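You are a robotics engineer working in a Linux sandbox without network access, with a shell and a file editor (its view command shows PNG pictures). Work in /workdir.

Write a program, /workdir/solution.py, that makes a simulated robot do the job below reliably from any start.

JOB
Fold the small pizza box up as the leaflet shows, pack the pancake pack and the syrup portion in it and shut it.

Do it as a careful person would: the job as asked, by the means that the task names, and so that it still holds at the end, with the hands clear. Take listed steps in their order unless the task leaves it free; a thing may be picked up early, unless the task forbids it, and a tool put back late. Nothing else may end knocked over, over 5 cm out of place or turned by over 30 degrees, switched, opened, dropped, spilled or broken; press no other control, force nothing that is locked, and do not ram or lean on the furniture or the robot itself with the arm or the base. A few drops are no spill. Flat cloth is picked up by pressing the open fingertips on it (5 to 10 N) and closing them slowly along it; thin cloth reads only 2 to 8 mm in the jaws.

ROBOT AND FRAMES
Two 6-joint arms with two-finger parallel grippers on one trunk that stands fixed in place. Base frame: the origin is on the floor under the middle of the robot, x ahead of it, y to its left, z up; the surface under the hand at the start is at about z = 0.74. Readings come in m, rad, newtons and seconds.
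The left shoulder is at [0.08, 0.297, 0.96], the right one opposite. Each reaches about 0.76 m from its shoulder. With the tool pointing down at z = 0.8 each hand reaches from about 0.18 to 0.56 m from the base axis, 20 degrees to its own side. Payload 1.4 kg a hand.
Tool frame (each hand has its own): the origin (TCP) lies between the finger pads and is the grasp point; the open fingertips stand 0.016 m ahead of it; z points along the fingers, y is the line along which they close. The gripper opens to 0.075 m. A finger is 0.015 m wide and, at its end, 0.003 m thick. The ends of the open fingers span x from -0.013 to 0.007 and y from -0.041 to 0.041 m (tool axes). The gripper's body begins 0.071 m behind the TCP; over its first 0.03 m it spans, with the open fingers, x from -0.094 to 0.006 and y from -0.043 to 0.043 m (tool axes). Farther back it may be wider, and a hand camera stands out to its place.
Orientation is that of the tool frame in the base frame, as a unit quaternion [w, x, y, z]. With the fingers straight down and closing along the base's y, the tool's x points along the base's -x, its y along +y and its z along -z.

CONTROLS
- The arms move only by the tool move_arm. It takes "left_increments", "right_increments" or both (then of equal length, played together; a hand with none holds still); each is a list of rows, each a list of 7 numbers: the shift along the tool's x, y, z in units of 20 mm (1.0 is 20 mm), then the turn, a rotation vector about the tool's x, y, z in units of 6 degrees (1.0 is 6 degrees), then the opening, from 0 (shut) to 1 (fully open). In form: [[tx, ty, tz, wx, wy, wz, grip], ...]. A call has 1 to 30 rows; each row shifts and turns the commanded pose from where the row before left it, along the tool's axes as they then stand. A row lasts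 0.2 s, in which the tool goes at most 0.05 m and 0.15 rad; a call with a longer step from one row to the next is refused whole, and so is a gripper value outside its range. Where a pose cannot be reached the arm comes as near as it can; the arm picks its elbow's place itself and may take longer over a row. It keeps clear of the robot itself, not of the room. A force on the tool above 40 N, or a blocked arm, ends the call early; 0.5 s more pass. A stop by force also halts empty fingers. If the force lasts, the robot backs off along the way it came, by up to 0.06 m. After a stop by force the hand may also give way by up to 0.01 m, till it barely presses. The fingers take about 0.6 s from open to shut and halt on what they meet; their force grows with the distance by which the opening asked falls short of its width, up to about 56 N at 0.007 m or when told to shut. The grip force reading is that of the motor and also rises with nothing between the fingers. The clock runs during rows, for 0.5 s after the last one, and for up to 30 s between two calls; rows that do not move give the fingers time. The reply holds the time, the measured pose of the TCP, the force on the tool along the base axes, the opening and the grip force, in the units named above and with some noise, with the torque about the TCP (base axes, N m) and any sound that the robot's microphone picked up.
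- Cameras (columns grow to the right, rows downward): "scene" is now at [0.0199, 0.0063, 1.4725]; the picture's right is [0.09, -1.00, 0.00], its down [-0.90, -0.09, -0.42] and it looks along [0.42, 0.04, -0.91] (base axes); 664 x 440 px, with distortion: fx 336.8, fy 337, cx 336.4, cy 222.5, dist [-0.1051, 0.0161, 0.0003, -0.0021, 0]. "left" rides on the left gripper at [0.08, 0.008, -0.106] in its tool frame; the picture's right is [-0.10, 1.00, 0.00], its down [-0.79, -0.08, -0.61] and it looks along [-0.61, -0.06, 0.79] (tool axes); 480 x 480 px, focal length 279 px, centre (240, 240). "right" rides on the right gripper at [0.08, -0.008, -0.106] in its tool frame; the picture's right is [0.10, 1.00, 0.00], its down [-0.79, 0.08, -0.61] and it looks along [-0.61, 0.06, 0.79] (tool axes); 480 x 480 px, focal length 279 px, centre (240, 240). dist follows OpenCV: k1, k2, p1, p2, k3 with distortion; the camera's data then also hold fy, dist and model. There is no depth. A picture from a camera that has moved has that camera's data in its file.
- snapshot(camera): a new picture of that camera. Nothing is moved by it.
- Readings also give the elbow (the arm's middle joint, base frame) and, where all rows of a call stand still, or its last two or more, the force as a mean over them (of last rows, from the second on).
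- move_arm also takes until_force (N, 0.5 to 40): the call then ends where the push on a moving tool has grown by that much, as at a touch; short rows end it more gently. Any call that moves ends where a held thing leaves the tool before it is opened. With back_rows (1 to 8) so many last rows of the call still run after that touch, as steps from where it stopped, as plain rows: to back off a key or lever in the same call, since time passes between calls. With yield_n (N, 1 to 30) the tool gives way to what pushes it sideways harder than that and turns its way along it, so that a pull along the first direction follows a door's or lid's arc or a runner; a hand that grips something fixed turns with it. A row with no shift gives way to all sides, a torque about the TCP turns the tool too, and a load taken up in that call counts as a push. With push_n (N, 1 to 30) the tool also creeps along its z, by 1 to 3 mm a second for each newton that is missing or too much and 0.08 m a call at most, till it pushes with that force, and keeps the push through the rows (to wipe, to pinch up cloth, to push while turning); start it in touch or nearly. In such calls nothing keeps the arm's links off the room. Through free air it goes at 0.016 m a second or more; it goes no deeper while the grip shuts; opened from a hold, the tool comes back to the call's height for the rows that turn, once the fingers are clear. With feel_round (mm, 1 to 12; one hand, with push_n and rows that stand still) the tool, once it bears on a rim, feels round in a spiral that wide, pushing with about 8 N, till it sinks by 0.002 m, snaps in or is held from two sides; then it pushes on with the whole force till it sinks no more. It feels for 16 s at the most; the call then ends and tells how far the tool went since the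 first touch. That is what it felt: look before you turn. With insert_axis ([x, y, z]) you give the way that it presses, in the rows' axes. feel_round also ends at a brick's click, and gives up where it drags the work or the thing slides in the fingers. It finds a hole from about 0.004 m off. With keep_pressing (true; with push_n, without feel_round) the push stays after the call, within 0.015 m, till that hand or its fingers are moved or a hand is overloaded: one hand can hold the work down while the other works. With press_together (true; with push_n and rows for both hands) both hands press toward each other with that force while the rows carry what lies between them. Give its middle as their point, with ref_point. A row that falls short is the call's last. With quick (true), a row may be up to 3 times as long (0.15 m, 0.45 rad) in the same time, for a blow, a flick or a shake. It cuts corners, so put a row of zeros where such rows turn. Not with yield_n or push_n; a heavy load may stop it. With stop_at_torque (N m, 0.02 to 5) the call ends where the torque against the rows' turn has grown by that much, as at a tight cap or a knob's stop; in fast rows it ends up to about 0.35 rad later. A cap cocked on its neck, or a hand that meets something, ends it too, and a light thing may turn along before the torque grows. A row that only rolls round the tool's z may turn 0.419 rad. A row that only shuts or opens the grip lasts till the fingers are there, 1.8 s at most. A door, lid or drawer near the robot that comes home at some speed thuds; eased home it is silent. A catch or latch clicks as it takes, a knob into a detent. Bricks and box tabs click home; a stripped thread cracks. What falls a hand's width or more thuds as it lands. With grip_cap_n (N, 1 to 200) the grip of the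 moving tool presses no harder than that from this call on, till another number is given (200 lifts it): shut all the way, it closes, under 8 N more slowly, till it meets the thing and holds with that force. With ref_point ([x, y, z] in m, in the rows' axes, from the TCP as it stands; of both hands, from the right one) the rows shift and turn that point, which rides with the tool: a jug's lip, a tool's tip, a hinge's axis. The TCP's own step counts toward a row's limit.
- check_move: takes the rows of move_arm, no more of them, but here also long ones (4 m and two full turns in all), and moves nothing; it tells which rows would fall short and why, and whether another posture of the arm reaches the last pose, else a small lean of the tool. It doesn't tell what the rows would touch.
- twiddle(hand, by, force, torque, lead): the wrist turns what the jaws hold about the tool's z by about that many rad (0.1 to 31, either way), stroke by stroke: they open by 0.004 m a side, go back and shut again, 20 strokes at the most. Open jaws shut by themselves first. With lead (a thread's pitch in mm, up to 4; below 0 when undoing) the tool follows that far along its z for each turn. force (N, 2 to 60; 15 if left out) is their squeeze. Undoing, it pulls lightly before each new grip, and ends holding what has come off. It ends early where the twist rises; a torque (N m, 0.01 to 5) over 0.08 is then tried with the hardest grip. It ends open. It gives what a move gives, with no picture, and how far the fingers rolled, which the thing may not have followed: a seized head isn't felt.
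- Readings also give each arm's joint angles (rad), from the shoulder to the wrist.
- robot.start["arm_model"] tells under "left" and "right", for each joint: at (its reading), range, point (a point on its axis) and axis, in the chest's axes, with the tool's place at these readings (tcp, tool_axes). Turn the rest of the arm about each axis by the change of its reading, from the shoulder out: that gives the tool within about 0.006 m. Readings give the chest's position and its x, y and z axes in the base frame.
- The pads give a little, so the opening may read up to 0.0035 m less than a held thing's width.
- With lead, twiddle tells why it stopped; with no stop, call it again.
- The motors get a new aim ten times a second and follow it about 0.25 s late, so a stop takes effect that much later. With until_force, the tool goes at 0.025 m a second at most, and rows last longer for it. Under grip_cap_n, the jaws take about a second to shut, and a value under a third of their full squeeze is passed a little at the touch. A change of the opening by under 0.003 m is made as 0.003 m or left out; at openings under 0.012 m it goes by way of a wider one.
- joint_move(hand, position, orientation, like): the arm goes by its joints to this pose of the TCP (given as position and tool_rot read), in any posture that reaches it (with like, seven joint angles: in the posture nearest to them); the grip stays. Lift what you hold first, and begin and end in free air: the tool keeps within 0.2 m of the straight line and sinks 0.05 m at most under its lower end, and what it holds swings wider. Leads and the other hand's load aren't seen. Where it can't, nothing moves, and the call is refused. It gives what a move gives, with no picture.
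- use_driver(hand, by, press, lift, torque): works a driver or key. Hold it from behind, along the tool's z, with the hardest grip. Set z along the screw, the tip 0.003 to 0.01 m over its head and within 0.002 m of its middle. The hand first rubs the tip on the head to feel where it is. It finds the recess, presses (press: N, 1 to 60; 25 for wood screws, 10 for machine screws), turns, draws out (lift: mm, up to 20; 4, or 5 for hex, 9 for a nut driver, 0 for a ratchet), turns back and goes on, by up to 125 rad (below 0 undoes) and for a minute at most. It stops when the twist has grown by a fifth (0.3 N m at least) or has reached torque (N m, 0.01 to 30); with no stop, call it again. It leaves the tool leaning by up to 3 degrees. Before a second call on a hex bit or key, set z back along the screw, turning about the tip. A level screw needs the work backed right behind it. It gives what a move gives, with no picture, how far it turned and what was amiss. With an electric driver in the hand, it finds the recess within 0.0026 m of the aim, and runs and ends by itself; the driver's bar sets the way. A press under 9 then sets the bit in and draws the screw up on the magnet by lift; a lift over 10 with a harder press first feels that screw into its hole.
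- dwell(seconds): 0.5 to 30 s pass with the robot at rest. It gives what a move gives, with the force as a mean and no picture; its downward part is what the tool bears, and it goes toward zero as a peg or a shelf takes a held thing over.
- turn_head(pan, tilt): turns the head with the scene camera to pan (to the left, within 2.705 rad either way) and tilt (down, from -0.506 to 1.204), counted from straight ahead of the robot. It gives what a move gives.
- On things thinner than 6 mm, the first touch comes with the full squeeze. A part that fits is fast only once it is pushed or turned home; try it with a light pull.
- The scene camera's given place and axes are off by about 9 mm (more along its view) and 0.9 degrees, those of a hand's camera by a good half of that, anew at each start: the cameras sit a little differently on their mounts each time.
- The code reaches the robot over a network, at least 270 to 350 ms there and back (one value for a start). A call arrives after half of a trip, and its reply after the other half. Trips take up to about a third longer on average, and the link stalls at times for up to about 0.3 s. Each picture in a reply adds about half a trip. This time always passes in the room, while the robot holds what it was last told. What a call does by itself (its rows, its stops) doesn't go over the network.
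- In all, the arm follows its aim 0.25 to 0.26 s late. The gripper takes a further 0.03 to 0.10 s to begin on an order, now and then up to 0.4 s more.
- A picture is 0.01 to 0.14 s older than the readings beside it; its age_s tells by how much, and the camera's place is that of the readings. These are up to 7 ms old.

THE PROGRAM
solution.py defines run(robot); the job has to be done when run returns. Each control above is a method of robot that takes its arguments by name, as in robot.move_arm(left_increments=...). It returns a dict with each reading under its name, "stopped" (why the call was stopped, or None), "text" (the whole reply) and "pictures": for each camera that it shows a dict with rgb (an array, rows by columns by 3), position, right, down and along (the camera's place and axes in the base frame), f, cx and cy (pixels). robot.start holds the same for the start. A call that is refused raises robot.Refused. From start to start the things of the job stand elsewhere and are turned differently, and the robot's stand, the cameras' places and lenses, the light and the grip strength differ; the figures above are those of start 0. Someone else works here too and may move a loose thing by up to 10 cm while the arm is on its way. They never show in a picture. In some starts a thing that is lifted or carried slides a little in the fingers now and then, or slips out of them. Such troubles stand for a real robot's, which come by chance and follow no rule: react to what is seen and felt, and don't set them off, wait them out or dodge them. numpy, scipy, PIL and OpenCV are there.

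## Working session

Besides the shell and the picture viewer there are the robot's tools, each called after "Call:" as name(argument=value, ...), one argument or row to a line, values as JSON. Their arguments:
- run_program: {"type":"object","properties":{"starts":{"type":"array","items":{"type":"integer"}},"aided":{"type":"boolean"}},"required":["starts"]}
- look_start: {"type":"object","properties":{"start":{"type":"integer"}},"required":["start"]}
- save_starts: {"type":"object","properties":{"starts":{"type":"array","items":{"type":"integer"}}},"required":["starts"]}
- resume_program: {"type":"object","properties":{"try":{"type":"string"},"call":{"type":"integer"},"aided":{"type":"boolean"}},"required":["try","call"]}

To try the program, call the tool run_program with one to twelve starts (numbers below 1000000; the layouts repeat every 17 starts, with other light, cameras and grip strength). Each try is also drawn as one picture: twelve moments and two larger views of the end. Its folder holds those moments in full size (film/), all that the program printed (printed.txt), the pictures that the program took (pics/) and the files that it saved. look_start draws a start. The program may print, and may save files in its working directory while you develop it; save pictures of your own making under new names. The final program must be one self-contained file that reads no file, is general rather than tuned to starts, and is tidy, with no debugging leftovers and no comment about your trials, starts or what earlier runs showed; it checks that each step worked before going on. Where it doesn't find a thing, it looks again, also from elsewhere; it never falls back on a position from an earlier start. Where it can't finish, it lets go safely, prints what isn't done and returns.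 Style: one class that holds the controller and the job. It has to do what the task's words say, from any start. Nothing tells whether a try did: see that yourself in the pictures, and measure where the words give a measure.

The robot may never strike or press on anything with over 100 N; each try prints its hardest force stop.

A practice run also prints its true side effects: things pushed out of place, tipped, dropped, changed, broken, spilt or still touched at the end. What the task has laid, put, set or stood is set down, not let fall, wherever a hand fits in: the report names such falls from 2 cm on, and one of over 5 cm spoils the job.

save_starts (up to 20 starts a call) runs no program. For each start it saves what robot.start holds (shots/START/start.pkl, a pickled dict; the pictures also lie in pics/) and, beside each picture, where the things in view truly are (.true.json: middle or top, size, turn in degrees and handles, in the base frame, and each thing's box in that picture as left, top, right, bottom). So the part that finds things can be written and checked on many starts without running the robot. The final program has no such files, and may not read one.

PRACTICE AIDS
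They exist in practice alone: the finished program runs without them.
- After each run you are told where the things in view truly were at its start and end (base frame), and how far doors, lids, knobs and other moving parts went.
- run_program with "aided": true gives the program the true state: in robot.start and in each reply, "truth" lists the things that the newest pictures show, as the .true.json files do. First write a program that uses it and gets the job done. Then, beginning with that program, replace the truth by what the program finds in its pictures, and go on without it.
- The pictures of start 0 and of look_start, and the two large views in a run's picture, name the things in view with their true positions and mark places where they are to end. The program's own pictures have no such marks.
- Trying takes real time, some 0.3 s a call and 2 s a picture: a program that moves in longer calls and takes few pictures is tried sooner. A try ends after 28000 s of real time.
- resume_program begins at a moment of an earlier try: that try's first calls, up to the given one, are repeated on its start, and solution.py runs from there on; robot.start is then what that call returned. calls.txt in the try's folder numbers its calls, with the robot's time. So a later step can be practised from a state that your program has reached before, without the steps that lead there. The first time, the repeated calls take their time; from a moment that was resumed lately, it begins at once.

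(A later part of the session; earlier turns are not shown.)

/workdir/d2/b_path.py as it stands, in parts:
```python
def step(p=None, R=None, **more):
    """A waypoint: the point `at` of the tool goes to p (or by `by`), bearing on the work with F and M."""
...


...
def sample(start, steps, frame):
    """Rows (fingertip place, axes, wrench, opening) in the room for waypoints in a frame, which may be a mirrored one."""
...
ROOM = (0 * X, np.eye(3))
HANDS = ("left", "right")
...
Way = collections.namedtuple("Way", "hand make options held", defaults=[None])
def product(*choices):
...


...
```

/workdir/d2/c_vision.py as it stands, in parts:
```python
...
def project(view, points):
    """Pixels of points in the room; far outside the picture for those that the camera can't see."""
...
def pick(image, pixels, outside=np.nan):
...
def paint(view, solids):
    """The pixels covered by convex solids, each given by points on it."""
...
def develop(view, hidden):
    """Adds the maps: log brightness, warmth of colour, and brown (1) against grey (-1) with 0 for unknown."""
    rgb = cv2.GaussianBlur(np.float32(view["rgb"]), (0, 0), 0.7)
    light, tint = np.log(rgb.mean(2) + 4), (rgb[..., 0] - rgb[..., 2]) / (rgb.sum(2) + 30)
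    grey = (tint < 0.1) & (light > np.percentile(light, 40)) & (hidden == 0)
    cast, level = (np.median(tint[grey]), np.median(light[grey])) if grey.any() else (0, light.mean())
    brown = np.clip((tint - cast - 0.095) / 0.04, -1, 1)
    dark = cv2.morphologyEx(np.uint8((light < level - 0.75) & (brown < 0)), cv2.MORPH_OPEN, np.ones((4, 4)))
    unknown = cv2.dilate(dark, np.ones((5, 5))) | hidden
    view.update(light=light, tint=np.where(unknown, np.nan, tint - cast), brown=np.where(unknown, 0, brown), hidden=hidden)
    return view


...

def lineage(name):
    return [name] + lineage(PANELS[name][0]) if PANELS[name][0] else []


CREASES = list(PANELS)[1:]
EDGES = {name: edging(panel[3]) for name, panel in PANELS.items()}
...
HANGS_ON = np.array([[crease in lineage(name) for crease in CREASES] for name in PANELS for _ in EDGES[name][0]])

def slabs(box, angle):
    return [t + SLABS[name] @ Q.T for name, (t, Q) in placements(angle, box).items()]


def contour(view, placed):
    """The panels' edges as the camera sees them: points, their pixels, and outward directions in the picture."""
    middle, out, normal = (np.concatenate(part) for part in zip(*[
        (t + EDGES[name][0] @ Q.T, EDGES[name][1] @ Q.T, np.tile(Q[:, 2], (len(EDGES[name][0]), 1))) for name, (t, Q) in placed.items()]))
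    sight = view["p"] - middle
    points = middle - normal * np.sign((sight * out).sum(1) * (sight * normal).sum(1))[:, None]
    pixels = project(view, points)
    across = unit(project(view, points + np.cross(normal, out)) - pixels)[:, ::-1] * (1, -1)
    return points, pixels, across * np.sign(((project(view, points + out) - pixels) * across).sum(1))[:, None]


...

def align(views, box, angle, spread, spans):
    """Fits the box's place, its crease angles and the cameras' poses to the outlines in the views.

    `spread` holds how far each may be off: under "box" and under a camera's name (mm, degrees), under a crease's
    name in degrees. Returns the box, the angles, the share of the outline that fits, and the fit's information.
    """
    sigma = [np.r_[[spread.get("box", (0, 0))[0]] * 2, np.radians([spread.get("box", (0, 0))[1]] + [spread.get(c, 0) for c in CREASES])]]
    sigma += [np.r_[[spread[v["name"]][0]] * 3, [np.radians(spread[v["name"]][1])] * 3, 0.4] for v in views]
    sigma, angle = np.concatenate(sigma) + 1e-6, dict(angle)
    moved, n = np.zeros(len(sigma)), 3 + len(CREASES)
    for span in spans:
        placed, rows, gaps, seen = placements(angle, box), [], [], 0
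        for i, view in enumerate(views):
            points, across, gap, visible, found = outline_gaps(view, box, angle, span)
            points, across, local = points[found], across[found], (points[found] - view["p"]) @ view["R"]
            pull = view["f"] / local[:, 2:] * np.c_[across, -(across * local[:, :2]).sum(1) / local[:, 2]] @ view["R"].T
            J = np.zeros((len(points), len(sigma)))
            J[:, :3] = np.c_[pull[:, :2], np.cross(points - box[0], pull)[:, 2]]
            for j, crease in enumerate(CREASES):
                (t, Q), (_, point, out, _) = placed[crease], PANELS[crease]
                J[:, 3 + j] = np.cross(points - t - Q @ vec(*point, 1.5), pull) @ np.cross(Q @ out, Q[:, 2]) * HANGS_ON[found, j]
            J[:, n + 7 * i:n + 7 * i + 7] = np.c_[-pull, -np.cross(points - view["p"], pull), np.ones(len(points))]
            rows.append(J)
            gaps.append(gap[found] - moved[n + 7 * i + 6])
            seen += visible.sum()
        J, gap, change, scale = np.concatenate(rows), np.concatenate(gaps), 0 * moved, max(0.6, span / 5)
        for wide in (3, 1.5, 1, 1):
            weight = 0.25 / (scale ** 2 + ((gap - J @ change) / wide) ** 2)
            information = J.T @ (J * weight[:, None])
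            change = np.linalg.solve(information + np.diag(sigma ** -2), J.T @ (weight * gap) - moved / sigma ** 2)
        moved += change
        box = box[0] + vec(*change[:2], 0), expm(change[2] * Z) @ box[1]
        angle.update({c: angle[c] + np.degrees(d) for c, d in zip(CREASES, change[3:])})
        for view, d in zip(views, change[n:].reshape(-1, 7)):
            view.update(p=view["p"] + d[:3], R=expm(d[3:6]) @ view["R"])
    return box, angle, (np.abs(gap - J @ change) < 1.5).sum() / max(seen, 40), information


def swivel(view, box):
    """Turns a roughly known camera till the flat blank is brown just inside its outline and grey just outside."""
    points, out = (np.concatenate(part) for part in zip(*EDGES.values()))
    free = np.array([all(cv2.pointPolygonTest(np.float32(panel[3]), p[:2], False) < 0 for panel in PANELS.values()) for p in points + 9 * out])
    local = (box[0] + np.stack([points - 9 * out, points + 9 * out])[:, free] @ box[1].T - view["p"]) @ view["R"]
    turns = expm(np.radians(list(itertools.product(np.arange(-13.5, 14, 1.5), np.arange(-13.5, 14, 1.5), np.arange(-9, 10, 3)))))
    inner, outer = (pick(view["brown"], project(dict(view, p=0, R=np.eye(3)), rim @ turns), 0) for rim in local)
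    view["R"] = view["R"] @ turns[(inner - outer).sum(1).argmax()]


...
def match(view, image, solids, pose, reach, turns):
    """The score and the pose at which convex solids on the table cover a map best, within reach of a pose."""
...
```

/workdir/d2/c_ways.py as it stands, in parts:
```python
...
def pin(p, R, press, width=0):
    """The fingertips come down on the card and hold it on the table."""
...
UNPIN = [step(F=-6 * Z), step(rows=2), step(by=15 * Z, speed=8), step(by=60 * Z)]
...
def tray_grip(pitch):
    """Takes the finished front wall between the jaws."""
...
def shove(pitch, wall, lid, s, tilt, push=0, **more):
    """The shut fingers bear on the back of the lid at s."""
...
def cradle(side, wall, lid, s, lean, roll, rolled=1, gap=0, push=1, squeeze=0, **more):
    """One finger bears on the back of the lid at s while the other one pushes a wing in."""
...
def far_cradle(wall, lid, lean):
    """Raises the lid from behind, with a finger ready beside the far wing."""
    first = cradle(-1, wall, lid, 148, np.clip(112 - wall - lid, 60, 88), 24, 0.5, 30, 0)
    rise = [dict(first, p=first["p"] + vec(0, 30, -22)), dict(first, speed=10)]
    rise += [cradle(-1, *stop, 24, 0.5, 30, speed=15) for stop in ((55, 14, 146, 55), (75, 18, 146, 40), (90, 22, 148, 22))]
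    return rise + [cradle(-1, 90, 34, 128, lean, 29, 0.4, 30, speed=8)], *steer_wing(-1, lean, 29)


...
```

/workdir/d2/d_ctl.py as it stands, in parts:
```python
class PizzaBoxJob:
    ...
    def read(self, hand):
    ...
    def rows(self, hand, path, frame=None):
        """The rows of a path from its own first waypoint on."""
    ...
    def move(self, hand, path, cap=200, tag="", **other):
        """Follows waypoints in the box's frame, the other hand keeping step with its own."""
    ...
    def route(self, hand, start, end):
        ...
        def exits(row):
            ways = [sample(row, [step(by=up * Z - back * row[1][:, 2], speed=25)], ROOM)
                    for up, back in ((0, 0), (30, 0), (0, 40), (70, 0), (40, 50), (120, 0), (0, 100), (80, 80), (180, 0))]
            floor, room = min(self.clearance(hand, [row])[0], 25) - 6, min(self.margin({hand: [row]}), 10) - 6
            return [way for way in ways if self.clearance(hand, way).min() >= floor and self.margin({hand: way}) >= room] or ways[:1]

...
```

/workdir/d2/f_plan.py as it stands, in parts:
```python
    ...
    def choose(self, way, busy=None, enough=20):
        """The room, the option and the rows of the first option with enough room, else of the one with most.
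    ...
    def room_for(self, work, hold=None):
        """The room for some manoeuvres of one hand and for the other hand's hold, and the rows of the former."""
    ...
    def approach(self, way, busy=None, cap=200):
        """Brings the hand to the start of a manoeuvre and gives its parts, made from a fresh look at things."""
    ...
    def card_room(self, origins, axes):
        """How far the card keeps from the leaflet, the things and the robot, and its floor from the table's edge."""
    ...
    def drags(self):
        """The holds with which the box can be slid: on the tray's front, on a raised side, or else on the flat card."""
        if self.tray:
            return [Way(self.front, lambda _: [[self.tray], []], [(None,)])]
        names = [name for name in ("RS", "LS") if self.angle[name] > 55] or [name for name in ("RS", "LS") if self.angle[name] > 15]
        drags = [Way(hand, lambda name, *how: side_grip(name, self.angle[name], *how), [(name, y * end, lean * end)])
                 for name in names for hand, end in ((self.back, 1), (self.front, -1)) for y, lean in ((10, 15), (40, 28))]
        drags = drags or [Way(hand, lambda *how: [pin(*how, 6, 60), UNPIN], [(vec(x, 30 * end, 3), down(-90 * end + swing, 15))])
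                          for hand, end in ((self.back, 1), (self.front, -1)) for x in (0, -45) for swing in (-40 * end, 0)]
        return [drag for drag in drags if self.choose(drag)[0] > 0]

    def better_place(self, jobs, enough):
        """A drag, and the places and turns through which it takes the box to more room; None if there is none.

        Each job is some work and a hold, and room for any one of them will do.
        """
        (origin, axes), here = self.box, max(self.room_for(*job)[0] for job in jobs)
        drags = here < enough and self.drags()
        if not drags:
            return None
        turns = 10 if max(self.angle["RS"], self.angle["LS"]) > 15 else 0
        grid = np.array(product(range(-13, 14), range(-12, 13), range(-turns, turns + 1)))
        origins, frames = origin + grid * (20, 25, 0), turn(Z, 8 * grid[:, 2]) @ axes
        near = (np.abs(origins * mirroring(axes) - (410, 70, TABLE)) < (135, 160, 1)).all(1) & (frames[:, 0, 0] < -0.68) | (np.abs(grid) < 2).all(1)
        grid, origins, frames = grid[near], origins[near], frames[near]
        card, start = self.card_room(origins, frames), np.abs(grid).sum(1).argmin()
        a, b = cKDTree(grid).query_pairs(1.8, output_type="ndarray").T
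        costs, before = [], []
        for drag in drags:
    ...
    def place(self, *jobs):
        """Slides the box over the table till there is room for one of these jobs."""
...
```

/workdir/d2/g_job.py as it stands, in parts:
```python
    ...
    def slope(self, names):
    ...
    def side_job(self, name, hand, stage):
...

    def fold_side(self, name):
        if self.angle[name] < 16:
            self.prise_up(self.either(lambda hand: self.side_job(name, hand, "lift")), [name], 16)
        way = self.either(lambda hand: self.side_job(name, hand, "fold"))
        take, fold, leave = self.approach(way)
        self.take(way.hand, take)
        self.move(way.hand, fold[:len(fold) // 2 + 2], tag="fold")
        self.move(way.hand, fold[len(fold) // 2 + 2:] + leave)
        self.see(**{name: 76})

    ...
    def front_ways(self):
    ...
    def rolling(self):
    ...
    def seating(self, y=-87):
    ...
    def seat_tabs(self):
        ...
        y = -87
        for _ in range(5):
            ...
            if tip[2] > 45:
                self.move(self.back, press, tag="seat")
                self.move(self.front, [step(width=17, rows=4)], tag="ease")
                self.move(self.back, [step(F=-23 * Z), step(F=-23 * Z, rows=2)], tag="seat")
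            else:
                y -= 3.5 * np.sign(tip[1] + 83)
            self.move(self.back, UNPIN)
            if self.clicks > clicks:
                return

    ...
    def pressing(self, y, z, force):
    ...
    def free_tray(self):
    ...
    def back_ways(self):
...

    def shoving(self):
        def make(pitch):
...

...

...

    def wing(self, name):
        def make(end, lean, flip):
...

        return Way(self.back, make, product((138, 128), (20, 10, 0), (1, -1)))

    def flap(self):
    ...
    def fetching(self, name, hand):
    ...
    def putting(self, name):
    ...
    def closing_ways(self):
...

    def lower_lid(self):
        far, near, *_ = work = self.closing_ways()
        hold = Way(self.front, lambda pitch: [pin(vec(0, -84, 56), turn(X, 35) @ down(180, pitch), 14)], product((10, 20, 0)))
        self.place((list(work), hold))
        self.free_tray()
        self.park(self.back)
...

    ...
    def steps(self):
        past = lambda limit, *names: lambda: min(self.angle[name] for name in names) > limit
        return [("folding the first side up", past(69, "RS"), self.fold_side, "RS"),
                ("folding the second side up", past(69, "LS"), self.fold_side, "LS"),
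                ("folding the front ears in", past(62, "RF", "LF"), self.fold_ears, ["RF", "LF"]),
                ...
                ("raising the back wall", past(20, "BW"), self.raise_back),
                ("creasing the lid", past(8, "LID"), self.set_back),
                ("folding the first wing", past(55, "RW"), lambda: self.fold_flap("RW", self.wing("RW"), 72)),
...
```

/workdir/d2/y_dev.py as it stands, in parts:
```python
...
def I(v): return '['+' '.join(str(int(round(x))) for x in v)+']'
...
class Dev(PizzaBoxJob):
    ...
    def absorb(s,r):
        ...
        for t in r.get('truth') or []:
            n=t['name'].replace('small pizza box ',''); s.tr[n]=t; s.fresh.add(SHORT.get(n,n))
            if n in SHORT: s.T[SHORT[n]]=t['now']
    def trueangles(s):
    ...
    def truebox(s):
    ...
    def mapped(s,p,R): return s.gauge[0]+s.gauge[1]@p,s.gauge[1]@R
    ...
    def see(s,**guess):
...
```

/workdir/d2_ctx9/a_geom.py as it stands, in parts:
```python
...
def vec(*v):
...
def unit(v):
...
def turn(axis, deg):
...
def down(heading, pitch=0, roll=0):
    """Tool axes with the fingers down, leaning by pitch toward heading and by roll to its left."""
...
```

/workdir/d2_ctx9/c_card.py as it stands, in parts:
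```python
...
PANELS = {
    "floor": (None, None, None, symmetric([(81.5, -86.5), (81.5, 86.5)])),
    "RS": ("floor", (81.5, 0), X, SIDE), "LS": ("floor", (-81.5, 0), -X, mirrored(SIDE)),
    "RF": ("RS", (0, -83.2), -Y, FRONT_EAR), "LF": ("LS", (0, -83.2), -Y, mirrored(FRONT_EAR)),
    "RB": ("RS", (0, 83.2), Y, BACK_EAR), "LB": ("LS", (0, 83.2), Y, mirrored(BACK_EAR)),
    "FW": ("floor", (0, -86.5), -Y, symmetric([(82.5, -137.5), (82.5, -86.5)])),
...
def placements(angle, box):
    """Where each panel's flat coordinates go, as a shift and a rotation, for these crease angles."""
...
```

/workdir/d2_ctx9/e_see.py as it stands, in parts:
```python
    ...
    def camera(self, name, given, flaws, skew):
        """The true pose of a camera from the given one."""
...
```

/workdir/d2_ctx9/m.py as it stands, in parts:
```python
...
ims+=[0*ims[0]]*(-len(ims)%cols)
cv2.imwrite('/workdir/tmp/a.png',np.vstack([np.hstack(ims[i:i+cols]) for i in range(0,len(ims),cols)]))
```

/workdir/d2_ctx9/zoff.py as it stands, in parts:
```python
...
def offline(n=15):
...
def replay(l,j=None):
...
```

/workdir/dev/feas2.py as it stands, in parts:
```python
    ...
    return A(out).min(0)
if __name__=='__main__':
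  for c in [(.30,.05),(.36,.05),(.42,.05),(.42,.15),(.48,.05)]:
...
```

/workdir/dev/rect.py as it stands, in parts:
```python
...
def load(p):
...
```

```bash
cd /workdir; cat > tmp/t3.py <<'E'
exec(open('/workdir/d2/zoff.py').read())
for run,ns in (('106_start15',(310,320)),('107_start2',(375,391,406)),('107_start9',(408,424,439))):
  L=pickle.load(open('/workdir/runs/%s/log.pkl'%run,'rb'))
  for n in ns:
    m=[l for l in L if l['n']<=n][-1]['memo']; R=m['box'][1].T@m['aim']['right'][1]
    print(run,n,'tool x',np.round(R[:,0]*100),'z',np.round(R[:,2]*100))
L=pickle.load(open('/workdir/runs/107_start1/log.pkl','rb'))
l=[l for l in L if l['n']<=45][-1]; j=offline(1); vars(j).update(l['memo']); j.reply=l['r']
o,ax=j.box
for dy in (25,0,-25,-50,-75): print(dy,np.round(j.card_room(o+np.array([(dx,dy,0) for dx in range(0,141,20)]),np.tile(ax,(8,1,1)))))
print(j.things, j.edge[0])
E
python3 tmp/t3.py; cat tmp/pp.sh; cat tmp/p1.py | head -60
```

```text
106_start15 310 tool x [ 94. -25. -23.] z [-34. -69. -64.]
106_start15 320 tool x [98. 14. 10.] z [ 17. -78. -60.]
107_start2 375 tool x [ 98. -14. -11.] z [-17. -74. -65.]
107_start2 391 tool x [ 55. -60.  58.] z [-20. -77. -61.]
107_start2 406 tool x [94. 33. 10.] z [ 34. -90. -28.]
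107_start9 408 tool x [ 98. -13. -12.] z [-17. -71. -68.]
107_start9 424 tool x [ 56. -61.  57.] z [-20. -76. -61.]
107_start9 439 tool x [98. 16.  5.] z [ 17. -93. -32.]
25 [-12.   0.   0.   0.   0.   0.   0.   0.]
0 [-12.   2.   0.   0.   0.   0.   0.   0.]
-25 [-12.   8.   0.   0.   0.   0.   0.   0.]
-50 [-12.   8.   0.   0.   0.   0.   0.   0.]
-75 [-12.   3.   0.   0.   0.   0.   0.   0.]
{'pancake pack': (array([420., 220., 740.]), array([[-1., -1.,  0.],
       [ 1., -1.,  0.],
       [ 0.,  0.,  1.]])), 'syrup portion': (array([ 312., -412.,  740.]), array([[1., 0., 0.],
       [0., 1., 0.],
       [0., 0., 1.]]))} [182.   0. 740.]
cd /workdir; python3 tmp/p1.py $1 11 15 2 0 1 10 13 16 > tmp/o1 2>&1 & 
python3 tmp/p1.py $1 3 4 5 6 7 8 9; wait; cat tmp/o1
import sys,time
exec(open('/workdir/d2/zoff.py').read())
L=pickle.load(open('/workdir/tmp/layouts.pkl','rb')); upto=int(sys.argv[1])
for n in map(int,sys.argv[2:]) if len(sys.argv)>2 else L:
    j=offline(n); vars(j).update(L[n]); res=[]; t0=time.time()
    j.note=lambda *a:None
    def place(tag,*jobs):
        if len(res)>=upto: return
        f=j.better_place(jobs,12)
        if f: j.box=f[1][-1],turn(Z,f[2][-1])@j.box[1]
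        ms=[round(j.room_for(*job)[0]) for job in jobs]; work,hold=jobs[np.argmax(ms)]; mi=mirroring(j.box[1]); A=mi[:,None]*j.box[1]; why=''
        if max(ms)<5:
            for w in work+[hold]*bool(hold):
                m,_,rows=j.choose(w); r=j.room({w.hand:columns(rows,0)}); why+='%s%d,'%(min(r,key=r.get)[1][:3] if m<5 else '',m)
        res.append('%s%s%s:%d%s'%(tag,'fb'[work[0].hand==j.back] if len(jobs)>1 else '','(%d,%d,%d)'%(*(j.box[0]*mi)[:2],round(np.degrees(np.arctan2(A[1,0],A[0,0]))%360)) if f else '',max(ms),'['+why+']' if why else ''))
    for name in ('RS','LS'):
        place(name+'l',*[j.side_job(name,h,'lift') for h in (j.back,j.front)]); j.angle[name]=22
        place(name,*[j.side_job(name,h,'fold') for h in (j.back,j.front)]); j.angle[name]=76
    place('fe',j.ear_job(['RF','LF'])); j.angle.update(RF=72,LF=72)
    place('be',j.ear_job(['RB','LB'])); j.angle.update(RB=72,LB=72)
    if upto>6: exec(open('/workdir/tmp/p1b.py').read())
    print(n,' '.join(res),'%.0fs'%(time.time()-t0),flush=True)
```

```bash
cd /workdir; python3 - <<'E'
def sub(f,a,b,c=1):
    s=open(f).read(); assert a in s,(f,a); open(f,'w').write(s.replace(a,b,c))
sub('d2/d_ctl.py','''            ways = [sample(row, [step(by=up * Z - back * row[1][:, 2], speed=25)], ROOM)
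                    for up, back in ((0, 0), (30, 0), (0, 40), (70, 0), (40, 50), (120, 0), (0, 100), (80, 80), (180, 0))]
''','''            ways = [[step(by=up * Z - back * row[1][:, 2], speed=25)]
                    for up, back in ((0, 0), (30, 0), (0, 40), (70, 0), (40, 50), (120, 0), (0, 100), (80, 80), (180, 0))]
            ways += [[step(by=-back * row[1][:, 2], speed=25), step(by=up * Z, speed=25)] for up, back in ((90, 70), (130, 110))]
            ways = [sample(row, way, ROOM) for way in ways]
''')
sub('d2/g_job.py','''    def fold_side(self, name):
        if self''','''    def fold_side(self):
        room = lambda name: max(self.room_for(*self.side_job(name, hand, "fold"))[0] for hand in HANDS)
        name = max((name for name in ("RS", "LS") if self.angle[name] < 60), key=lambda name: (self.angle[name] > 15, min(12, room(name))))
        if self''')
sub('d2/g_job.py','''("folding the first side up", past(69, "RS"), self.fold_side, "RS"),
                ("folding the second side up", past(69, "LS"), self.fold_side, "LS"),''','''("folding the first side up", lambda: past(60, "RS")() or past(60, "LS")(), self.fold_side),
                ("folding the second side up", past(60, "RS", "LS"), self.fold_side),''')
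sub('d2/f_plan.py','''        drags = drags or [Way(hand, lambda *how: [pin(*how, 6, 60), UNPIN], [(vec(x, 30 * end, 3), down(-90 * end + swing, 15))])
                          for hand, end in ((self.back, 1), (self.front, -1)) for x in (0, -45) for swing in (-40 * end, 0)]
        return [drag for drag in drags if self.choose(drag)[0] > 0]
''','''        pins = [Way(hand, lambda *how: [pin(*how, 6, 60), UNPIN], [(vec(x, 30 * end, 3), down(-90 * end + swing, 15))])
                for hand, end in ((self.back, 1), (self.front, -1)) for x in (0, -45) for swing in (-40 * end, 0)]
        return [drag for drag in drags if self.choose(drag)[0] > 0] or [drag for drag in pins if self.choose(drag)[0] > 0]
''')
sub('d2/f_plan.py','turns = 10 if max(self.angle["RS"], self.angle["LS"]) > 15 else 0','turns = 0 if isinstance(drags[0].options[0][0], np.ndarray) else 10')
sub('d2/g_job.py','''                self.move(self.back, press, tag="seat")
                self.move(self.front, [step(width=17, rows=4)], tag="ease")
                self.move(self.back, [step(F=-23 * Z), step(F=-23 * Z, rows=2)], tag="seat")
''','''                self.move(self.back, press, tag="seat")
                for force in (21, 24, 24):
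                    if self.clicks == clicks:
                        self.move(self.front, [step(width=17, rows=4)], tag="ease")
                        self.move(self.back, [step(F=-force * Z, rows=2)], tag="seat")
                    if self.clicks == clicks:
                        self.move(self.front, [step(width=0, rows=6)], 10, tag="nip")
''')
sub('d2/g_job.py','product((138, 128), (20, 10, 0), (1, -1)))','product((138, 128), (30, 22) if name == "RW" else (20, 10, 30, 0), (1, -1)))')
s=open('d2/g_job.py').read()
a=s.index('    def shoving'); b=s.index('    def wing(')
s=s[:a]+'''    def shoving(self, lid):
        def make(pitch):
            first = shove(pitch, self.angle["BW"], self.angle["LID"], 145, 18)
            stops = [(55, 14, 130, 30), (75, 18, 105, 42), (88, 24, 85, 50), (90, lid, 75, lid + 22)]
            back = [(88, 0.75 * lid, 85, 50), (75, 0.55 * lid, 105, 42), (50, 0.4 * lid, 130, 30), (32, 0.3 * lid, 145, 22)]
            return [[dict(first, p=first["p"] + vec(0, 30, -15)), dict(first, speed=10)] + [shove(pitch, *stop, 1.5, speed=15) for stop in stops],
                    [shove(pitch, *stop, speed=20) for stop in back] + [step(by=40 * Y)]]

        return Way(self.back, make, product((20, 28, 12)))

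    def ridge_hold(self):
        return Way(self.front, lambda pitch: [pin(vec(0, -84, 56), turn(X, 35) @ down(180, pitch), 14)], product((10, 20, 0)))

    def set_back(self):
        """Pushes the lid from behind till the back wall stands and the lid leans over the tray."""
        way, hold = self.shoving(32 if self.angle["RW"] > 30 else 52), self.ridge_hold()
        self.place(([way], hold))
        self.free_tray()
        self.move(hold.hand, self.approach(hold, self.room_for([way])[1])[0], tag="hold")
        push, ease = self.approach(way)
        self.move(self.back, push, tag="shove")
        self.move(self.back, ease)
        self.move(hold.hand, UNPIN)
        self.see(BW=40, LID=20)

'''+s[b:]
s=s.replace('''        hold = Way(self.front, lambda pitch: [pin(vec(0, -84, 56), turn(X, 35) @ down(180, pitch), 14)], product((10, 20, 0)))
''','''        hold = self.ridge_hold()
''')
s=s.replace('''    def lower_lid(self):
''','''    def lower_lid(self):
        if self.slope(("BW", "LID")) < 24:
            self.set_back()
''')
s=s.replace('past(8, "LID"), self.set_back','lambda: self.slope(("BW", "LID")) > 42, self.set_back')
open('d2/g_job.py','w').write(s)
sub('d2/c_ways.py','''    first = cradle(-1, wall, lid, 148, np.clip(112 - wall - lid, 60, 88), 24, 0.5, 30, 0)
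    rise = [dict(first, p=first["p"] + vec(0, 30, -22)), dict(first, speed=10)]
    rise += [cradle(-1, *stop, 24, 0.5, 30, speed=15) for stop in ((55, 14, 146, 55), (75, 18, 146, 40), (90, 22, 148, 22))]
''','''    stops = np.linspace((wall, lid, 148, np.clip(112 - wall - lid, 45, 88)), (90, max(lid, 24), 146, 22), 4)
    first = cradle(-1, *stops[0], 24, 0.5, 30, 0)
    rise = [dict(first, p=first["p"] + vec(0, 30, -22)), dict(first, speed=10)]
    rise += [cradle(-1, *stop, 24, 0.5, 30, speed=15) for stop in stops[1:]]
''')
E
cat > tmp/p1b.py <<'E'
way,lift,hold=j.front_ways(); place('fl',([lift,way],None)); j.angle.update(IW=20); place('fr',([way],hold)); j.angle.update(FW=42,IW=23,RS=66,LS=66)
place('roll',j.rolling()); (w,),h=j.rolling(); j.tray=w.make()[2][0]; j.angle.update(RS=88,LS=88,RF=90,LF=90,FW=90,WT=70,IW=110,RB=66,LB=66)
def stay(path): j.aim[j.front]=j.rows(j.front,path)[-1]
place('seat',([j.seating()],None)); j.tray=None; place('press',([j.pressing(-83,55,30)],None)); j.angle.update(WT=90,IW=90)
way,lift,ears=j.back_ways(); place('bl',([lift,way],None)); j.angle.update(FL=22); place('back',([way],ears)); j.angle.update(BW=26,LID=2,FL=5,RB=83,LB=83)
j.tray=dict(tray_grip(15)[0],**tray_grip(15)[1],width=0); place('shove',([j.shoving(52)],j.ridge_hold())); j.angle.update(BW=40,LID=21)
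place('RW',([j.wing('RW')],None)); j.angle.update(RW=68,BW=37); place('LW',([j.wing('LW')],None)); j.angle.update(LW=68,BW=35); place('FL',([j.flap()],None)); j.angle.update(FL=55,BW=33,LID=19)
place('pack',([j.putting(o) for o in j.things]+list(j.closing_ways()),None)); j.tray=None
for name in list(j.things):
    j.wanted=name; res.append('%s%s'%(name[:3],[round(j.choose(j.fetching(name,h))[0]) for h in HANDS])); del j.things[name]
place('close',(list(j.closing_ways()),j.ridge_hold()))
E
python3 - <<'E'
s=open('/workdir/tmp/p1.py').read()
s=s.replace("for name in ('RS','LS'):","for name in sorted(('RS','LS'),key=lambda name:-min(12,max(j.room_for(*j.side_job(name,h,'fold'))[0] for h in HANDS))):")
open('/workdir/tmp/p1.py','w').write(s)
E
sed -i 's/3 4 5 6 7 8 9;/3 4 5 6 7 8 9 12 14;/' tmp/pp.sh; time bash tmp/pp.sh 30 | sed -E 's/ [A-Za-z]+:([2-9][0-9]|1[2-9]|1[0-9][0-9])\b//g'
```

```text
3 LSlf(457,-9,227):24 fe(477,15,211):26 be(437,40,139):16 fl(437,90,155):24 fr(477,90,195):22 roll(457,90,147):41 seat(417,-9,147):8 bl(457,65,195):24 RW(457,65,163):41 FL(457,65,179):30 pack(457,15,163):28 pan[28, -939] syr[-113, 52] 35s
4 LSlf(334,23,206):22 fe(334,23,174):35 be(354,23,190):30 roll(414,23,158):20 seat(374,-26,166):33 bl(394,-26,174):36 RW(394,-1,166):21 FL(394,-1,174):39 pack(394,23,158):35 pan[51, -614] syr[-523, 48] 31s
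5 LSlb(307,24,175):6 RSlb(367,24,167):21 fe(367,24,175):34 be(367,0,183):31 roll(407,24,159):40 seat(367,-25,167):32 bl(387,-25,175):37 RW(387,0,167):20 FL(387,0,175):30 pack(407,24,159):33 pan[33, -595] syr[-445, 21] 26s
6 RSlb(474,88,149):22 LSlb(474,38,133):21 fe(414,113,181):34 be(394,88,165):27 roll(434,88,149):45 seat(414,-11,149):17 bl(434,88,197):31 RW(434,88,165):22 FL(414,88,181):30 pack(414,88,165):32 pan[65, -928] syr[-89, 32] 26s
7 LSlf(351,18,214):24 fe(431,18,198):29 be(351,118,174):15 fr(431,93,190):22 roll(451,118,142):45 seat(391,-81,190):3[joi3,] press(411,143,182):33 bl(391,118,198):31 RW(371,118,174):22 FL(391,93,182):32 pack(391,93,174):21 pan[72, -661] syr[-94, 21] 33s
8 RSb(441,-1,165):42 LSlf(381,23,213):24 fe(401,23,205):24 be(401,-26,181):30 roll(421,-26,157):31 seat(401,-51,165):36 bl(401,-26,173):35 RW(401,-26,165):23 FL(401,-26,173):36 pack(421,-1,157):30 pan[30, -293] syr[-485, 32] 30s
9 LSlb(451,78,137):18 fe(451,103,193):35 be(431,28,161):20 roll(451,28,145):35 seat(451,-71,137):19 press(431,103,169):27 bl(411,78,177):21 RW(431,78,169):31 FL(431,53,177):34 pack(431,53,161):36 pan[64, -549] syr[-195, 36] 33s
11 LSlb:0[str0,] be(399,55,165):31 roll(419,55,157):45 seat(379,-19,165):36 bl(359,30,181):43 RW(339,30,173):24 FL(339,30,181):41 pack(359,55,165):36 pan[74, -723] syr[-335, 51] 20s
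15 LSlf(292,74,183):2[str1,] RSlf(372,74,207):23 fe(412,74,207):31 be(352,0,183):28 roll(432,0,151):43 seat(432,-75,143):11 press(372,24,167):24 bl(372,74,183):33 RW(372,74,167):22 FL(372,74,183):34 pack(372,74,167):32 pan[76, -445] syr[-327, 38] 41s
2 RSlf(419,133,192):21 LSlf(399,33,224):25 fe(419,83,208):36 be(399,58,160):25 seat(379,8,160):4[rea4,] bl(379,108,200):27 RW(379,133,176):28 FL(399,108,184):32 pack(399,108,168):27 pan[43, -650] syr[-123, 27] 31s
0 LSlf(359,44,213):25 fe(399,19,197):31 be(359,-5,189):24 fl(359,19,181):20 roll(419,19,157):44 seat(359,19,165):24 bl(359,19,181):20 RW(359,44,173):22 FL(359,44,181):39 pack(359,69,165):37 pan[73, -424] syr[-118, 20] 27s
1 RSlf(372,-40,188):15 be(332,-15,188):28 fl(332,-15,180):19 roll(352,9,164):4[joi3,20,] bl(352,34,180):28 RW(352,34,172):22 FL(352,34,180):36 pack(352,59,164):34 pan[72, -321] syr[-311, 39] 14s
10 RSlb(415,143,154):14 LSlb(415,143,146):10 fe(395,193,170):32 be(435,118,138):6 fl(415,168,154):31 fr(395,168,194):19 roll(435,143,146):37 seat(435,-31,138):13 press:0[str0,] bl(435,-31,162):8 back:8 FL(435,-31,170):22 pack(435,-6,154):35 pan[35, -678] syr[-67, 39] 28s
13 RSb:-6[pla-6,] fe(363,103,173):27 fr(363,103,189):20 roll(403,103,157):38 seat(363,3,165):28 bl(363,103,181):24 RW(363,103,173):22 FL(363,103,189):32 pack(383,103,173):39 pan[67, -576] syr[-216, 44] 27s
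16 LSlb(468,12,135):22 fe(408,62,183):30 be(428,12,159):31 roll(448,12,151):37 seat(428,-87,151):23 press(428,62,167):25 bl(408,62,175):31 RW(428,87,167):24 FL(428,87,183):33 pack(428,62,167):20 pan[48, -704] syr[-438, 28] 33sTraceback (most recent call last):
  File "/workdir/tmp/p1.py", line 5, in <module>
    j=offline(n); vars(j).update(L[n]); res=[]; t0=time.time()
                                 ~^^^
KeyError: 12

real	3m41.940s
user	6m59.141s
sys	0m10.510s
```

```bash
cd /workdir; cat > tmp/v1.py <<'E'
exec(open('/workdir/d2/zoff.py').read())
L=[l for l in pickle.load(open('/workdir/runs/107_start2/log.pkl','rb')) if 'cam' in l]
def crop(l,S=330):
    j,v=replay(l); im=v['rgb'][...,::-1]
    if l['cam']=='scene':
        u,w=np.int32(project(v,(j.box[0]+j.box[1]@vec(0,50,30))[None])[0]); im=im[max(0,w-110):w+110,max(0,u-110):u+110]
    im=cv2.resize(im,(S,S),interpolation=cv2.INTER_CUBIC); cv2.putText(im,'%d %s'%(l['n'],l['cam']),(4,14),0,.5,(0,255,255),1); return im
sc=[i for i,l in enumerate(L) if l['cam']=='scene']
pickn=[min(sc,key=lambda i:abs(L[i]['n']-n)) for n in (160,247,309,425)]
cv2.imwrite('tmp/a.png',np.hstack([np.vstack([crop(L[i+k]) for k in range(3)]) for i in pickn]))
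print(len(sc))
E
python3 tmp/v1.py
```

```text
86
```

View /workdir/tmp/a.png

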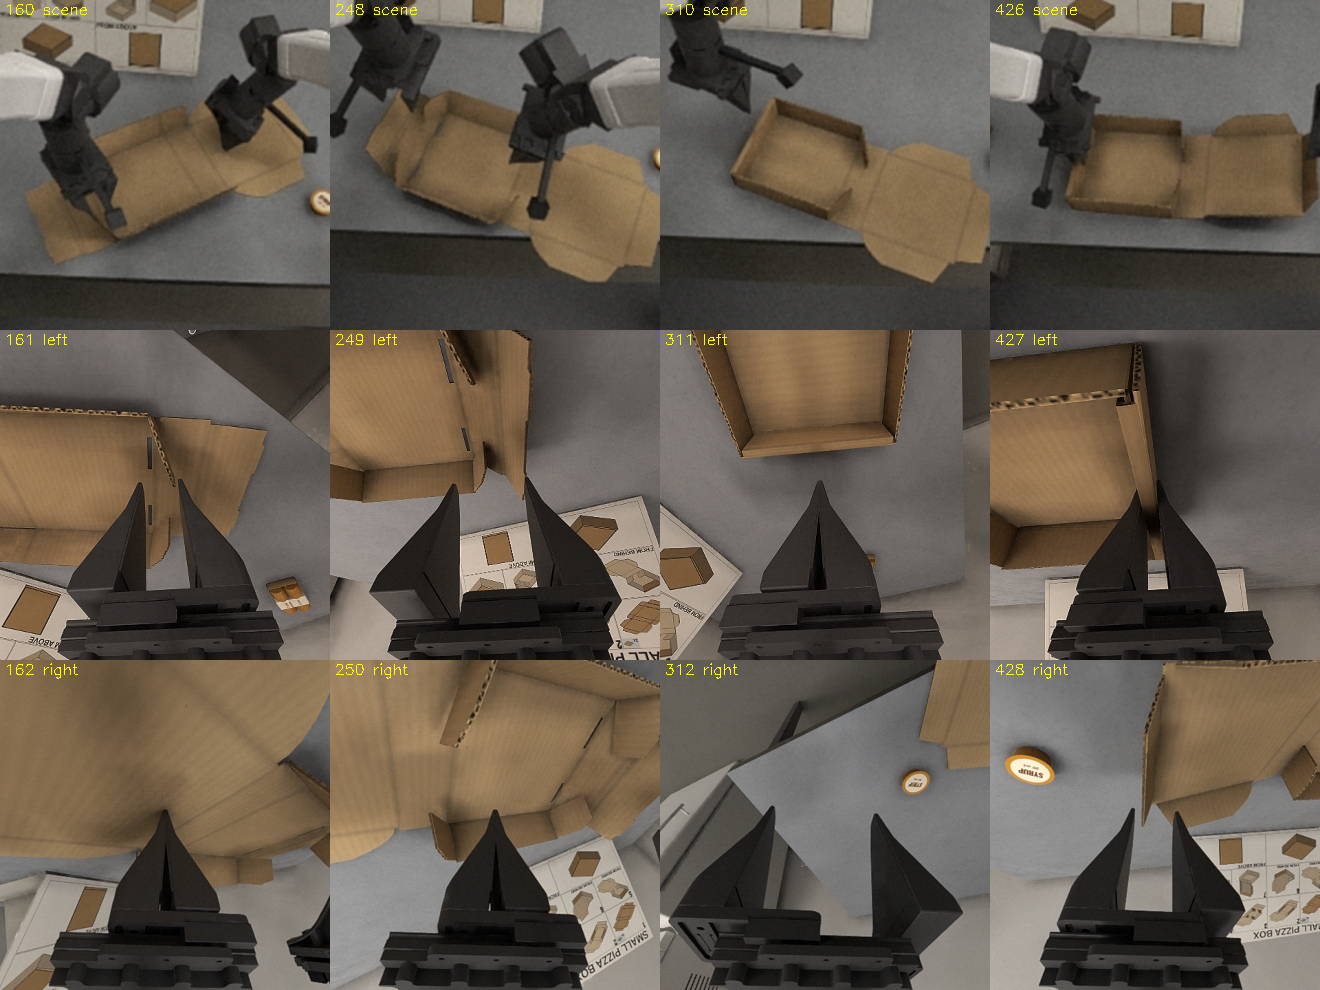

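```bash
cd /workdir; python3 - <<'E'
def sub(f,a,b,c=1):
    s=open(f).read(); assert a in s,(f,a); open(f,'w').write(s.replace(a,b,c))
f='d2/c_vision.py'
sub(f,'''    """Adds the maps: log brightness, warmth of colour, and brown (1) against grey (-1) with 0 for unknown."""''',
'''    """Adds the maps: log brightness, warmth of colour, brown (1) against grey (-1) with 0 for unknown, and contrast."""''')
sub(f,'''    view.update(light=light, tint=np.where(unknown, np.nan, tint - cast), brown=np.where(unknown, 0, brown), hidden=hidden)
''','''    contrast = np.log(cv2.GaussianBlur(sum(part ** 2 for part in np.gradient(light)), (0, 0), 0.8 if view["name"] == "scene" else 1.8) + 1e-6) / 2
    contrast -= np.percentile(contrast[(brown > 0) | grey & (tint > cast)], 60)
    view.update(light=light, tint=np.where(unknown, np.nan, tint - cast), brown=np.where(unknown, 0, brown), hidden=hidden,
                contrast=np.where(cv2.dilate(unknown, np.ones((3, 3))), np.nan, contrast))
''')
sub(f,'''def lineage(name):''','''def fences(outline):
    """Eight lines (a, b, c) round an outline, with a x + b y + c below zero inside."""
    corners = cv2.convexHull(np.float32(outline))[:, 0]
    out = unit(np.roll(corners, -1, 0) - corners)[:, ::-1] * (1, -1)
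    return np.resize(np.c_[out, -(out * corners).sum(1)], (8, 3))


def lineage(name):''')
sub(f,'''

def slabs(box, angle):''','''FENCES = np.array([fences(panel[3]) for panel in PANELS.values()])
FLAT_EDGE, FLAT_OUT = (np.concatenate(part) for part in zip(*EDGES.values()))


def free_edges(gap):
    """Which points of the panels' edges have no card this far beside them in the flat blank."""
    return (FENCES @ ((FLAT_EDGE + gap * FLAT_OUT) * (1, 1, 0) + Z).T).max(1).min(0) > 0


CUT = free_edges(0.8)


def slabs(box, angle):''')
s=open(f).read()
a=s.index('def contour('); b=s.index('def align(')
s=s[:a]+'''def rim(placed):
    """The points along the panels' edges in the room, the outward directions there, and the panels' normals."""
    return [np.concatenate(part) for part in zip(*[
        (t + EDGES[name][0] @ Q.T, EDGES[name][1] @ Q.T, np.tile(Q[:, 2], (len(EDGES[name][0]), 1))) for name, (t, Q) in placed.items()])]


def unhidden(view, placed, points):
    """Which of the points no panel hides from the camera."""
    shifts, axes = map(np.array, zip(*placed.values()))
    eye, local = ((p - shifts[:, None]) @ axes - 1.5 * Z for p in (view["p"], points))
    share = eye[..., 2:] / (eye[..., 2:] - local[..., 2:] + 1e-9)
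    hit = eye + share * (local - eye)
    between = (share[..., 0] > 0) & ((1 - share[..., 0]) * np.linalg.norm(local - eye, axis=-1) > 5)
    return ~(between & (((hit + Z) @ FENCES.swapaxes(1, 2)).max(-1) < 0)).any(0)


def outline_gaps(view, box, angle, span):
    """How many pixels farther out than expected the card's edges lie in the picture.

    On the outline this goes by where the brown ends, and in front of other card by the contrast of the cut edge.
    Returns the points, the outward directions in the picture, the gaps, which points should show on the outline,
    and a weight for each.
    """
    placed = placements(angle, box)
    middle, out, normal = rim(placed)
    sight = view["p"] - middle
    points = middle - normal * np.sign((sight * out).sum(1) * (sight * normal).sum(1))[:, None]
    pixels = project(view, points)
    across = unit(project(view, points + np.cross(normal, out)) - pixels)[:, ::-1] * (1, -1)
    across *= np.sign(((project(view, points + out) - pixels) * across).sum(1))[:, None]
    covered = pick(paint(view, slabs(box, angle)), pixels[:, None] + across[:, None] * vec(2.5, 4.5)[:, None], 1).max(1) > 0.3
    offsets = np.arange(-span - 2, span + 2.01, 0.5)
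    line = across[:, None] * offsets[:, None]
    tint, contrast = pick(view["tint"], pixels[:, None] + line), pick(view["contrast"], project(view, middle)[:, None] + line)
    profile = np.nan_to_num(np.where(covered[:, None], 0.03 * contrast[:, 2:-2], tint[:, :-4] - tint[:, 4:]))
    offsets = offsets[2:-2]
    peak = (profile * (1 - 0.3 * np.abs(offsets) / span)).argmax(1)
    height = profile[np.arange(len(profile)), peak]
    share = np.maximum(profile - height[:, None] * np.where(covered, 0.8, 0.5)[:, None], 0) * (np.abs(offsets - offsets[peak, None]) < 2.1)
    known = np.isfinite(tint[:, len(offsets) // 2 - 2:][:, :9]).all(1)
    weight = known * (height > 0.03) * np.where(covered, 0.3 * (CUT & unhidden(view, placed, middle)), 1)
    return np.where(covered[:, None], middle, points), across, share @ offsets / (share.sum(1) + 1e-9), known & ~covered, weight


def evidence(views, box, angle, crease):
    """How well the views bear out the cut edges of all that hangs on a crease."""
    placed, mine = placements(angle, box), HANGS_ON[:, CREASES.index(crease)]
    points, out, _ = (part[mine] for part in rim(placed))
    score = 0
    for view in views:
        contrast = np.nan_to_num(np.clip(pick(view["contrast"], project(view, points[None]))[0] - 0.9, -0.6, 1))
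        grey = np.minimum(pick(view["brown"], project(view, (points - 4 * out)[None]), 0)[0], 0)
        score += contrast @ (CUT[mine] & unhidden(view, placed, points)) + 2 * grey.sum()
    return score


'''+s[b:]
open(f,'w').write(s)
sub(f,'''        placed, rows, gaps, seen = placements(angle, box), [], [], 0
        for i, view in enumerate(views):
            points, across, gap, visible, found = outline_gaps(view, box, angle, span)
''','''        placed, rows, gaps, trust, sizes, seen = placements(angle, box), [], [], [], [], 0
        for i, view in enumerate(views):
            size = 1 if view["name"] == "scene" or len(views) == 1 else 2
            points, across, gap, visible, weight = outline_gaps(view, box, angle, span * size)
            found = weight > 0
''')
sub(f,'''np.cross(points - view["p"], pull), np.ones(len(points))]
            rows.append(J)
            gaps.append(gap[found] - moved[n + 7 * i + 6])
            seen += visible.sum()
        J, gap, change, scale = np.concatenate(rows), np.concatenate(gaps), 0 * moved, max(0.6, span / 5)
        for wide in (3, 1.5, 1, 1):
            weight = 0.25 / (scale''','''np.cross(points - view["p"], pull), visible[found]]
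            rows.append(J / size)
            gaps.append((gap - visible * moved[n + 7 * i + 6])[found] / size)
            trust.append(weight[found])
            seen += visible.sum()
        J, gap, trust, change, scale = np.concatenate(rows), np.concatenate(gaps), np.concatenate(trust), 0 * moved, max(0.6, span / 5)
        for wide in (3, 1.5, 1, 1):
            weight = 0.25 * trust / (scale''')
sub(f,'trust, sizes, seen = placements(angle, box), [], [], [], [], 0','trust, seen = placements(angle, box), [], [], [], 0')
sub(f,'(np.abs(gap - J @ change) < 1.5).sum() / max','(np.abs(gap - J @ change)[trust == 1] < 1.5).sum() / max')
sub(f,'''    points, out = (np.concatenate(part) for part in zip(*EDGES.values()))
    free = np.array([all(cv2.pointPolygonTest(np.float32(panel[3]), p[:2], False) < 0 for panel in PANELS.values()) for p in points + 9 * out])
    local = (box[0] + np.stack([points - 9 * out, points + 9 * out])[:, free] @''','''    local = (box[0] + np.stack([FLAT_EDGE - 9 * FLAT_OUT, FLAT_EDGE + 9 * FLAT_OUT])[:, free_edges(9)] @''')
sub(f,'project(dict(view, p=0, R=np.eye(3)), rim @ turns), 0) for rim in local)','project(dict(view, p=0, R=np.eye(3)), ring @ turns), 0) for ring in local)')
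s=open('d2/e_see.py').read()
s+='''
    def fit(self, views, loose):
        """Fits the box to the views, searching through all angles of the loose creases. Returns the share of its outline that fits."""
        spread = {name: 0.3 if abs(a) < 0.8 else 3 for name, a in self.angle.items()} | dict.fromkeys(loose, 10) | {"WT": 1}
        spread.update(box=(25, 6), scene=(0.7, 0.07), left=(1.5, 0.4), right=(1.5, 0.4))
        copies = lambda n=3: [dict(view) for view in views[:n]]
        self.box, _, share, _ = align(copies(1), self.box, self.angle, spread, (12, 8, 5, 3))
        if share < 0.55:
            box = match(views[0], views[0]["brown"], slabs(ROOM, self.angle), self.box, 160, np.arange(-45, 46, 3))[1]
            box, _, better, _ = align(copies(1), box, self.angle, spread, (6, 4, 3))
            self.box = box if better > share + 0.05 else self.box
        for crease in loose:
            expected = self.angle[crease]
            self.angle[crease] = max(expected + np.arange(-120, 120, 3), key=lambda a: -99999 if not -12 < a < 130 else
                                     evidence(views, self.box, self.angle | {crease: a}, crease) - min(abs(a - expected) / 6, 5))
        self.box, self.angle, share, _ = align(copies(), self.box, self.angle, spread | {"box": (4, 1.5)} | dict.fromkeys(loose, 5), (5, 3, 2, 2))
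        return share
'''
open('d2/e_see.py','w').write(s)
E
cat > tmp/v2.py <<'E'
import sys
exec(open('/workdir/d2/zoff.py').read())
def sees(run):
    L=pickle.load(open('/workdir/runs/%s/log.pkl'%run,'rb'))
    for i,l in enumerate(L[:-3]):
        if l.get('cam')=='scene' and 'guess' in l['memo'] and L[i+1].get('cam')=='left' and L[i+2].get('cam')=='right': yield L[i:i+3]
def test(ls):
    j,v=replay(ls[0]); views=[v]+[replay(l,j)[1] for l in ls[1:]]
    t=offline(15); vars(t).update(ls[2]['memo']); box=t.mapped(*t.truebox()); A=t.trueangles()
    fr=set().union(*[l['memo']['fresh'] for l in ls])
    if t.front!='left': fr={ {'R':'L','L':'R'}[k[0]]+k[1] if k in('RS','LS','RF','LF','RB','LB','RW','LW') else k for k in fr}
    g=[k for k in j.guess if k!='WT']; t0=time.time(); sh=j.fit(views,g)
    d=(j.box[0]-box[0])@box[1]; Q=box[1].T@j.box[1]; dy=np.degrees(np.arctan2(Q[1,0],Q[0,0]))
    e={k:j.angle[k]-A[k] for k in A if k in fr}
    if 'IW' in e: e['IW']+=j.angle['WT']-A['WT']
    e.pop('WT',0)
    return j,views,dict(n=ls[0]['n'],d=d[:2],dy=dy,sh=sh,e=e,A=A,g=g,t=time.time()-t0,bf='small pizza box' in fr)
if __name__=='__main__':
  for run in sys.argv[1:]:
    R=[test(ls)[2] for ls in sees(run)]
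    ok=[r for r in R if r['bf']]
    print(run,len(R),'pos rms %.1f yaw %.2f share p5 %.2f t %.1f'%(np.sqrt(np.mean([r['d']@r['d'] for r in ok])),np.std([r['dy'] for r in ok]),np.percentile([r['sh'] for r in R],5),np.mean([r['t'] for r in R])),
      ' '.join('%s%.1f'%(k,np.median([abs(r['e'][k]) for r in R if k in r['e'] and abs(r['A'][k])>5] or [0])) for k in CREASES))
    for r in R:
        bad={k:'%d(%d)'%(v+r['A'][k],r['A'][k]) for k,v in r['e'].items() if abs(v)>6}
        if bad or r['bf'] and(np.abs(r['d']).max()>3 or abs(r['dy'])>1.2): print('  ',r['n'],I(r['d']),'%.1f sh%.2f'%(r['dy'],r['sh']),','.join(r['g']),*['%s=%s'%kv for kv in bad.items()])
E
python3 tmp/v2.py 107_start2 > tmp/o1 2>&1 & python3 tmp/v2.py 107_start11 2>&1 | head -30; wait; head -30 tmp/o1
```

```text
107_start11 56 pos rms 3.0 yaw 0.62 share p5 0.92 t 0.3 RS0.6 LS0.8 RF0.8 LF1.3 RB0.5 LB0.3 FW1.0 WT0.0 IW0.4 BW0.0 LID0.0 RW0.0 LW0.0 FL0.0
   68 [21 4] 4.6 sh0.48 RS RS=87(51)
   232 [1 0] 0.1 sh0.83  LS=67(89) LF=69(85)
   287 [-2 0] 0.8 sh0.65 IW RS=84(76) LF=90(76) RF=89(76) FW=92(50) IW=138(62)
   307 [0 0] 0.1 sh1.00  LF=74(86)
   337 [0 -1] 0.2 sh0.97  LF=74(86)
   357 [0 0] 0.2 sh0.95  LF=74(86)
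   365 [0 0] -0.0 sh0.98 RS,LS,RF,LF,FW,IW LF=104(90) RF=120(90)
107_start2 84 pos rms 1.7 yaw 0.35 share p5 0.83 t 0.3 RS0.5 LS2.1 RF0.7 LF0.3 RB0.5 LB0.6 FW0.8 WT0.0 IW0.7 BW1.0 LID1.0 RW0.4 LW0.4 FL0.2
   112 [2 0] 1.2 sh1.00 LS
   258 [-1 0] 0.0 sh0.82  LS=66(89) LF=70(85)
   266 [-1 0] 0.2 sh0.95 RS,LS,RF,LF,FW,IW RF=126(89) FW=96(90)
   289 [-1 -1] 0.5 sh0.95 IW IW=87(93)
   344 [-3 1] 0.7 sh0.76  BW=35(26)
   364 [0 2] -0.3 sh0.50  BW=88(35)
   379 [-10 -1] -0.7 sh0.73 RW LID=6(-5) RW=73(54)
   426 [-1 0] -0.1 sh0.78 FL FL=106(57)
```

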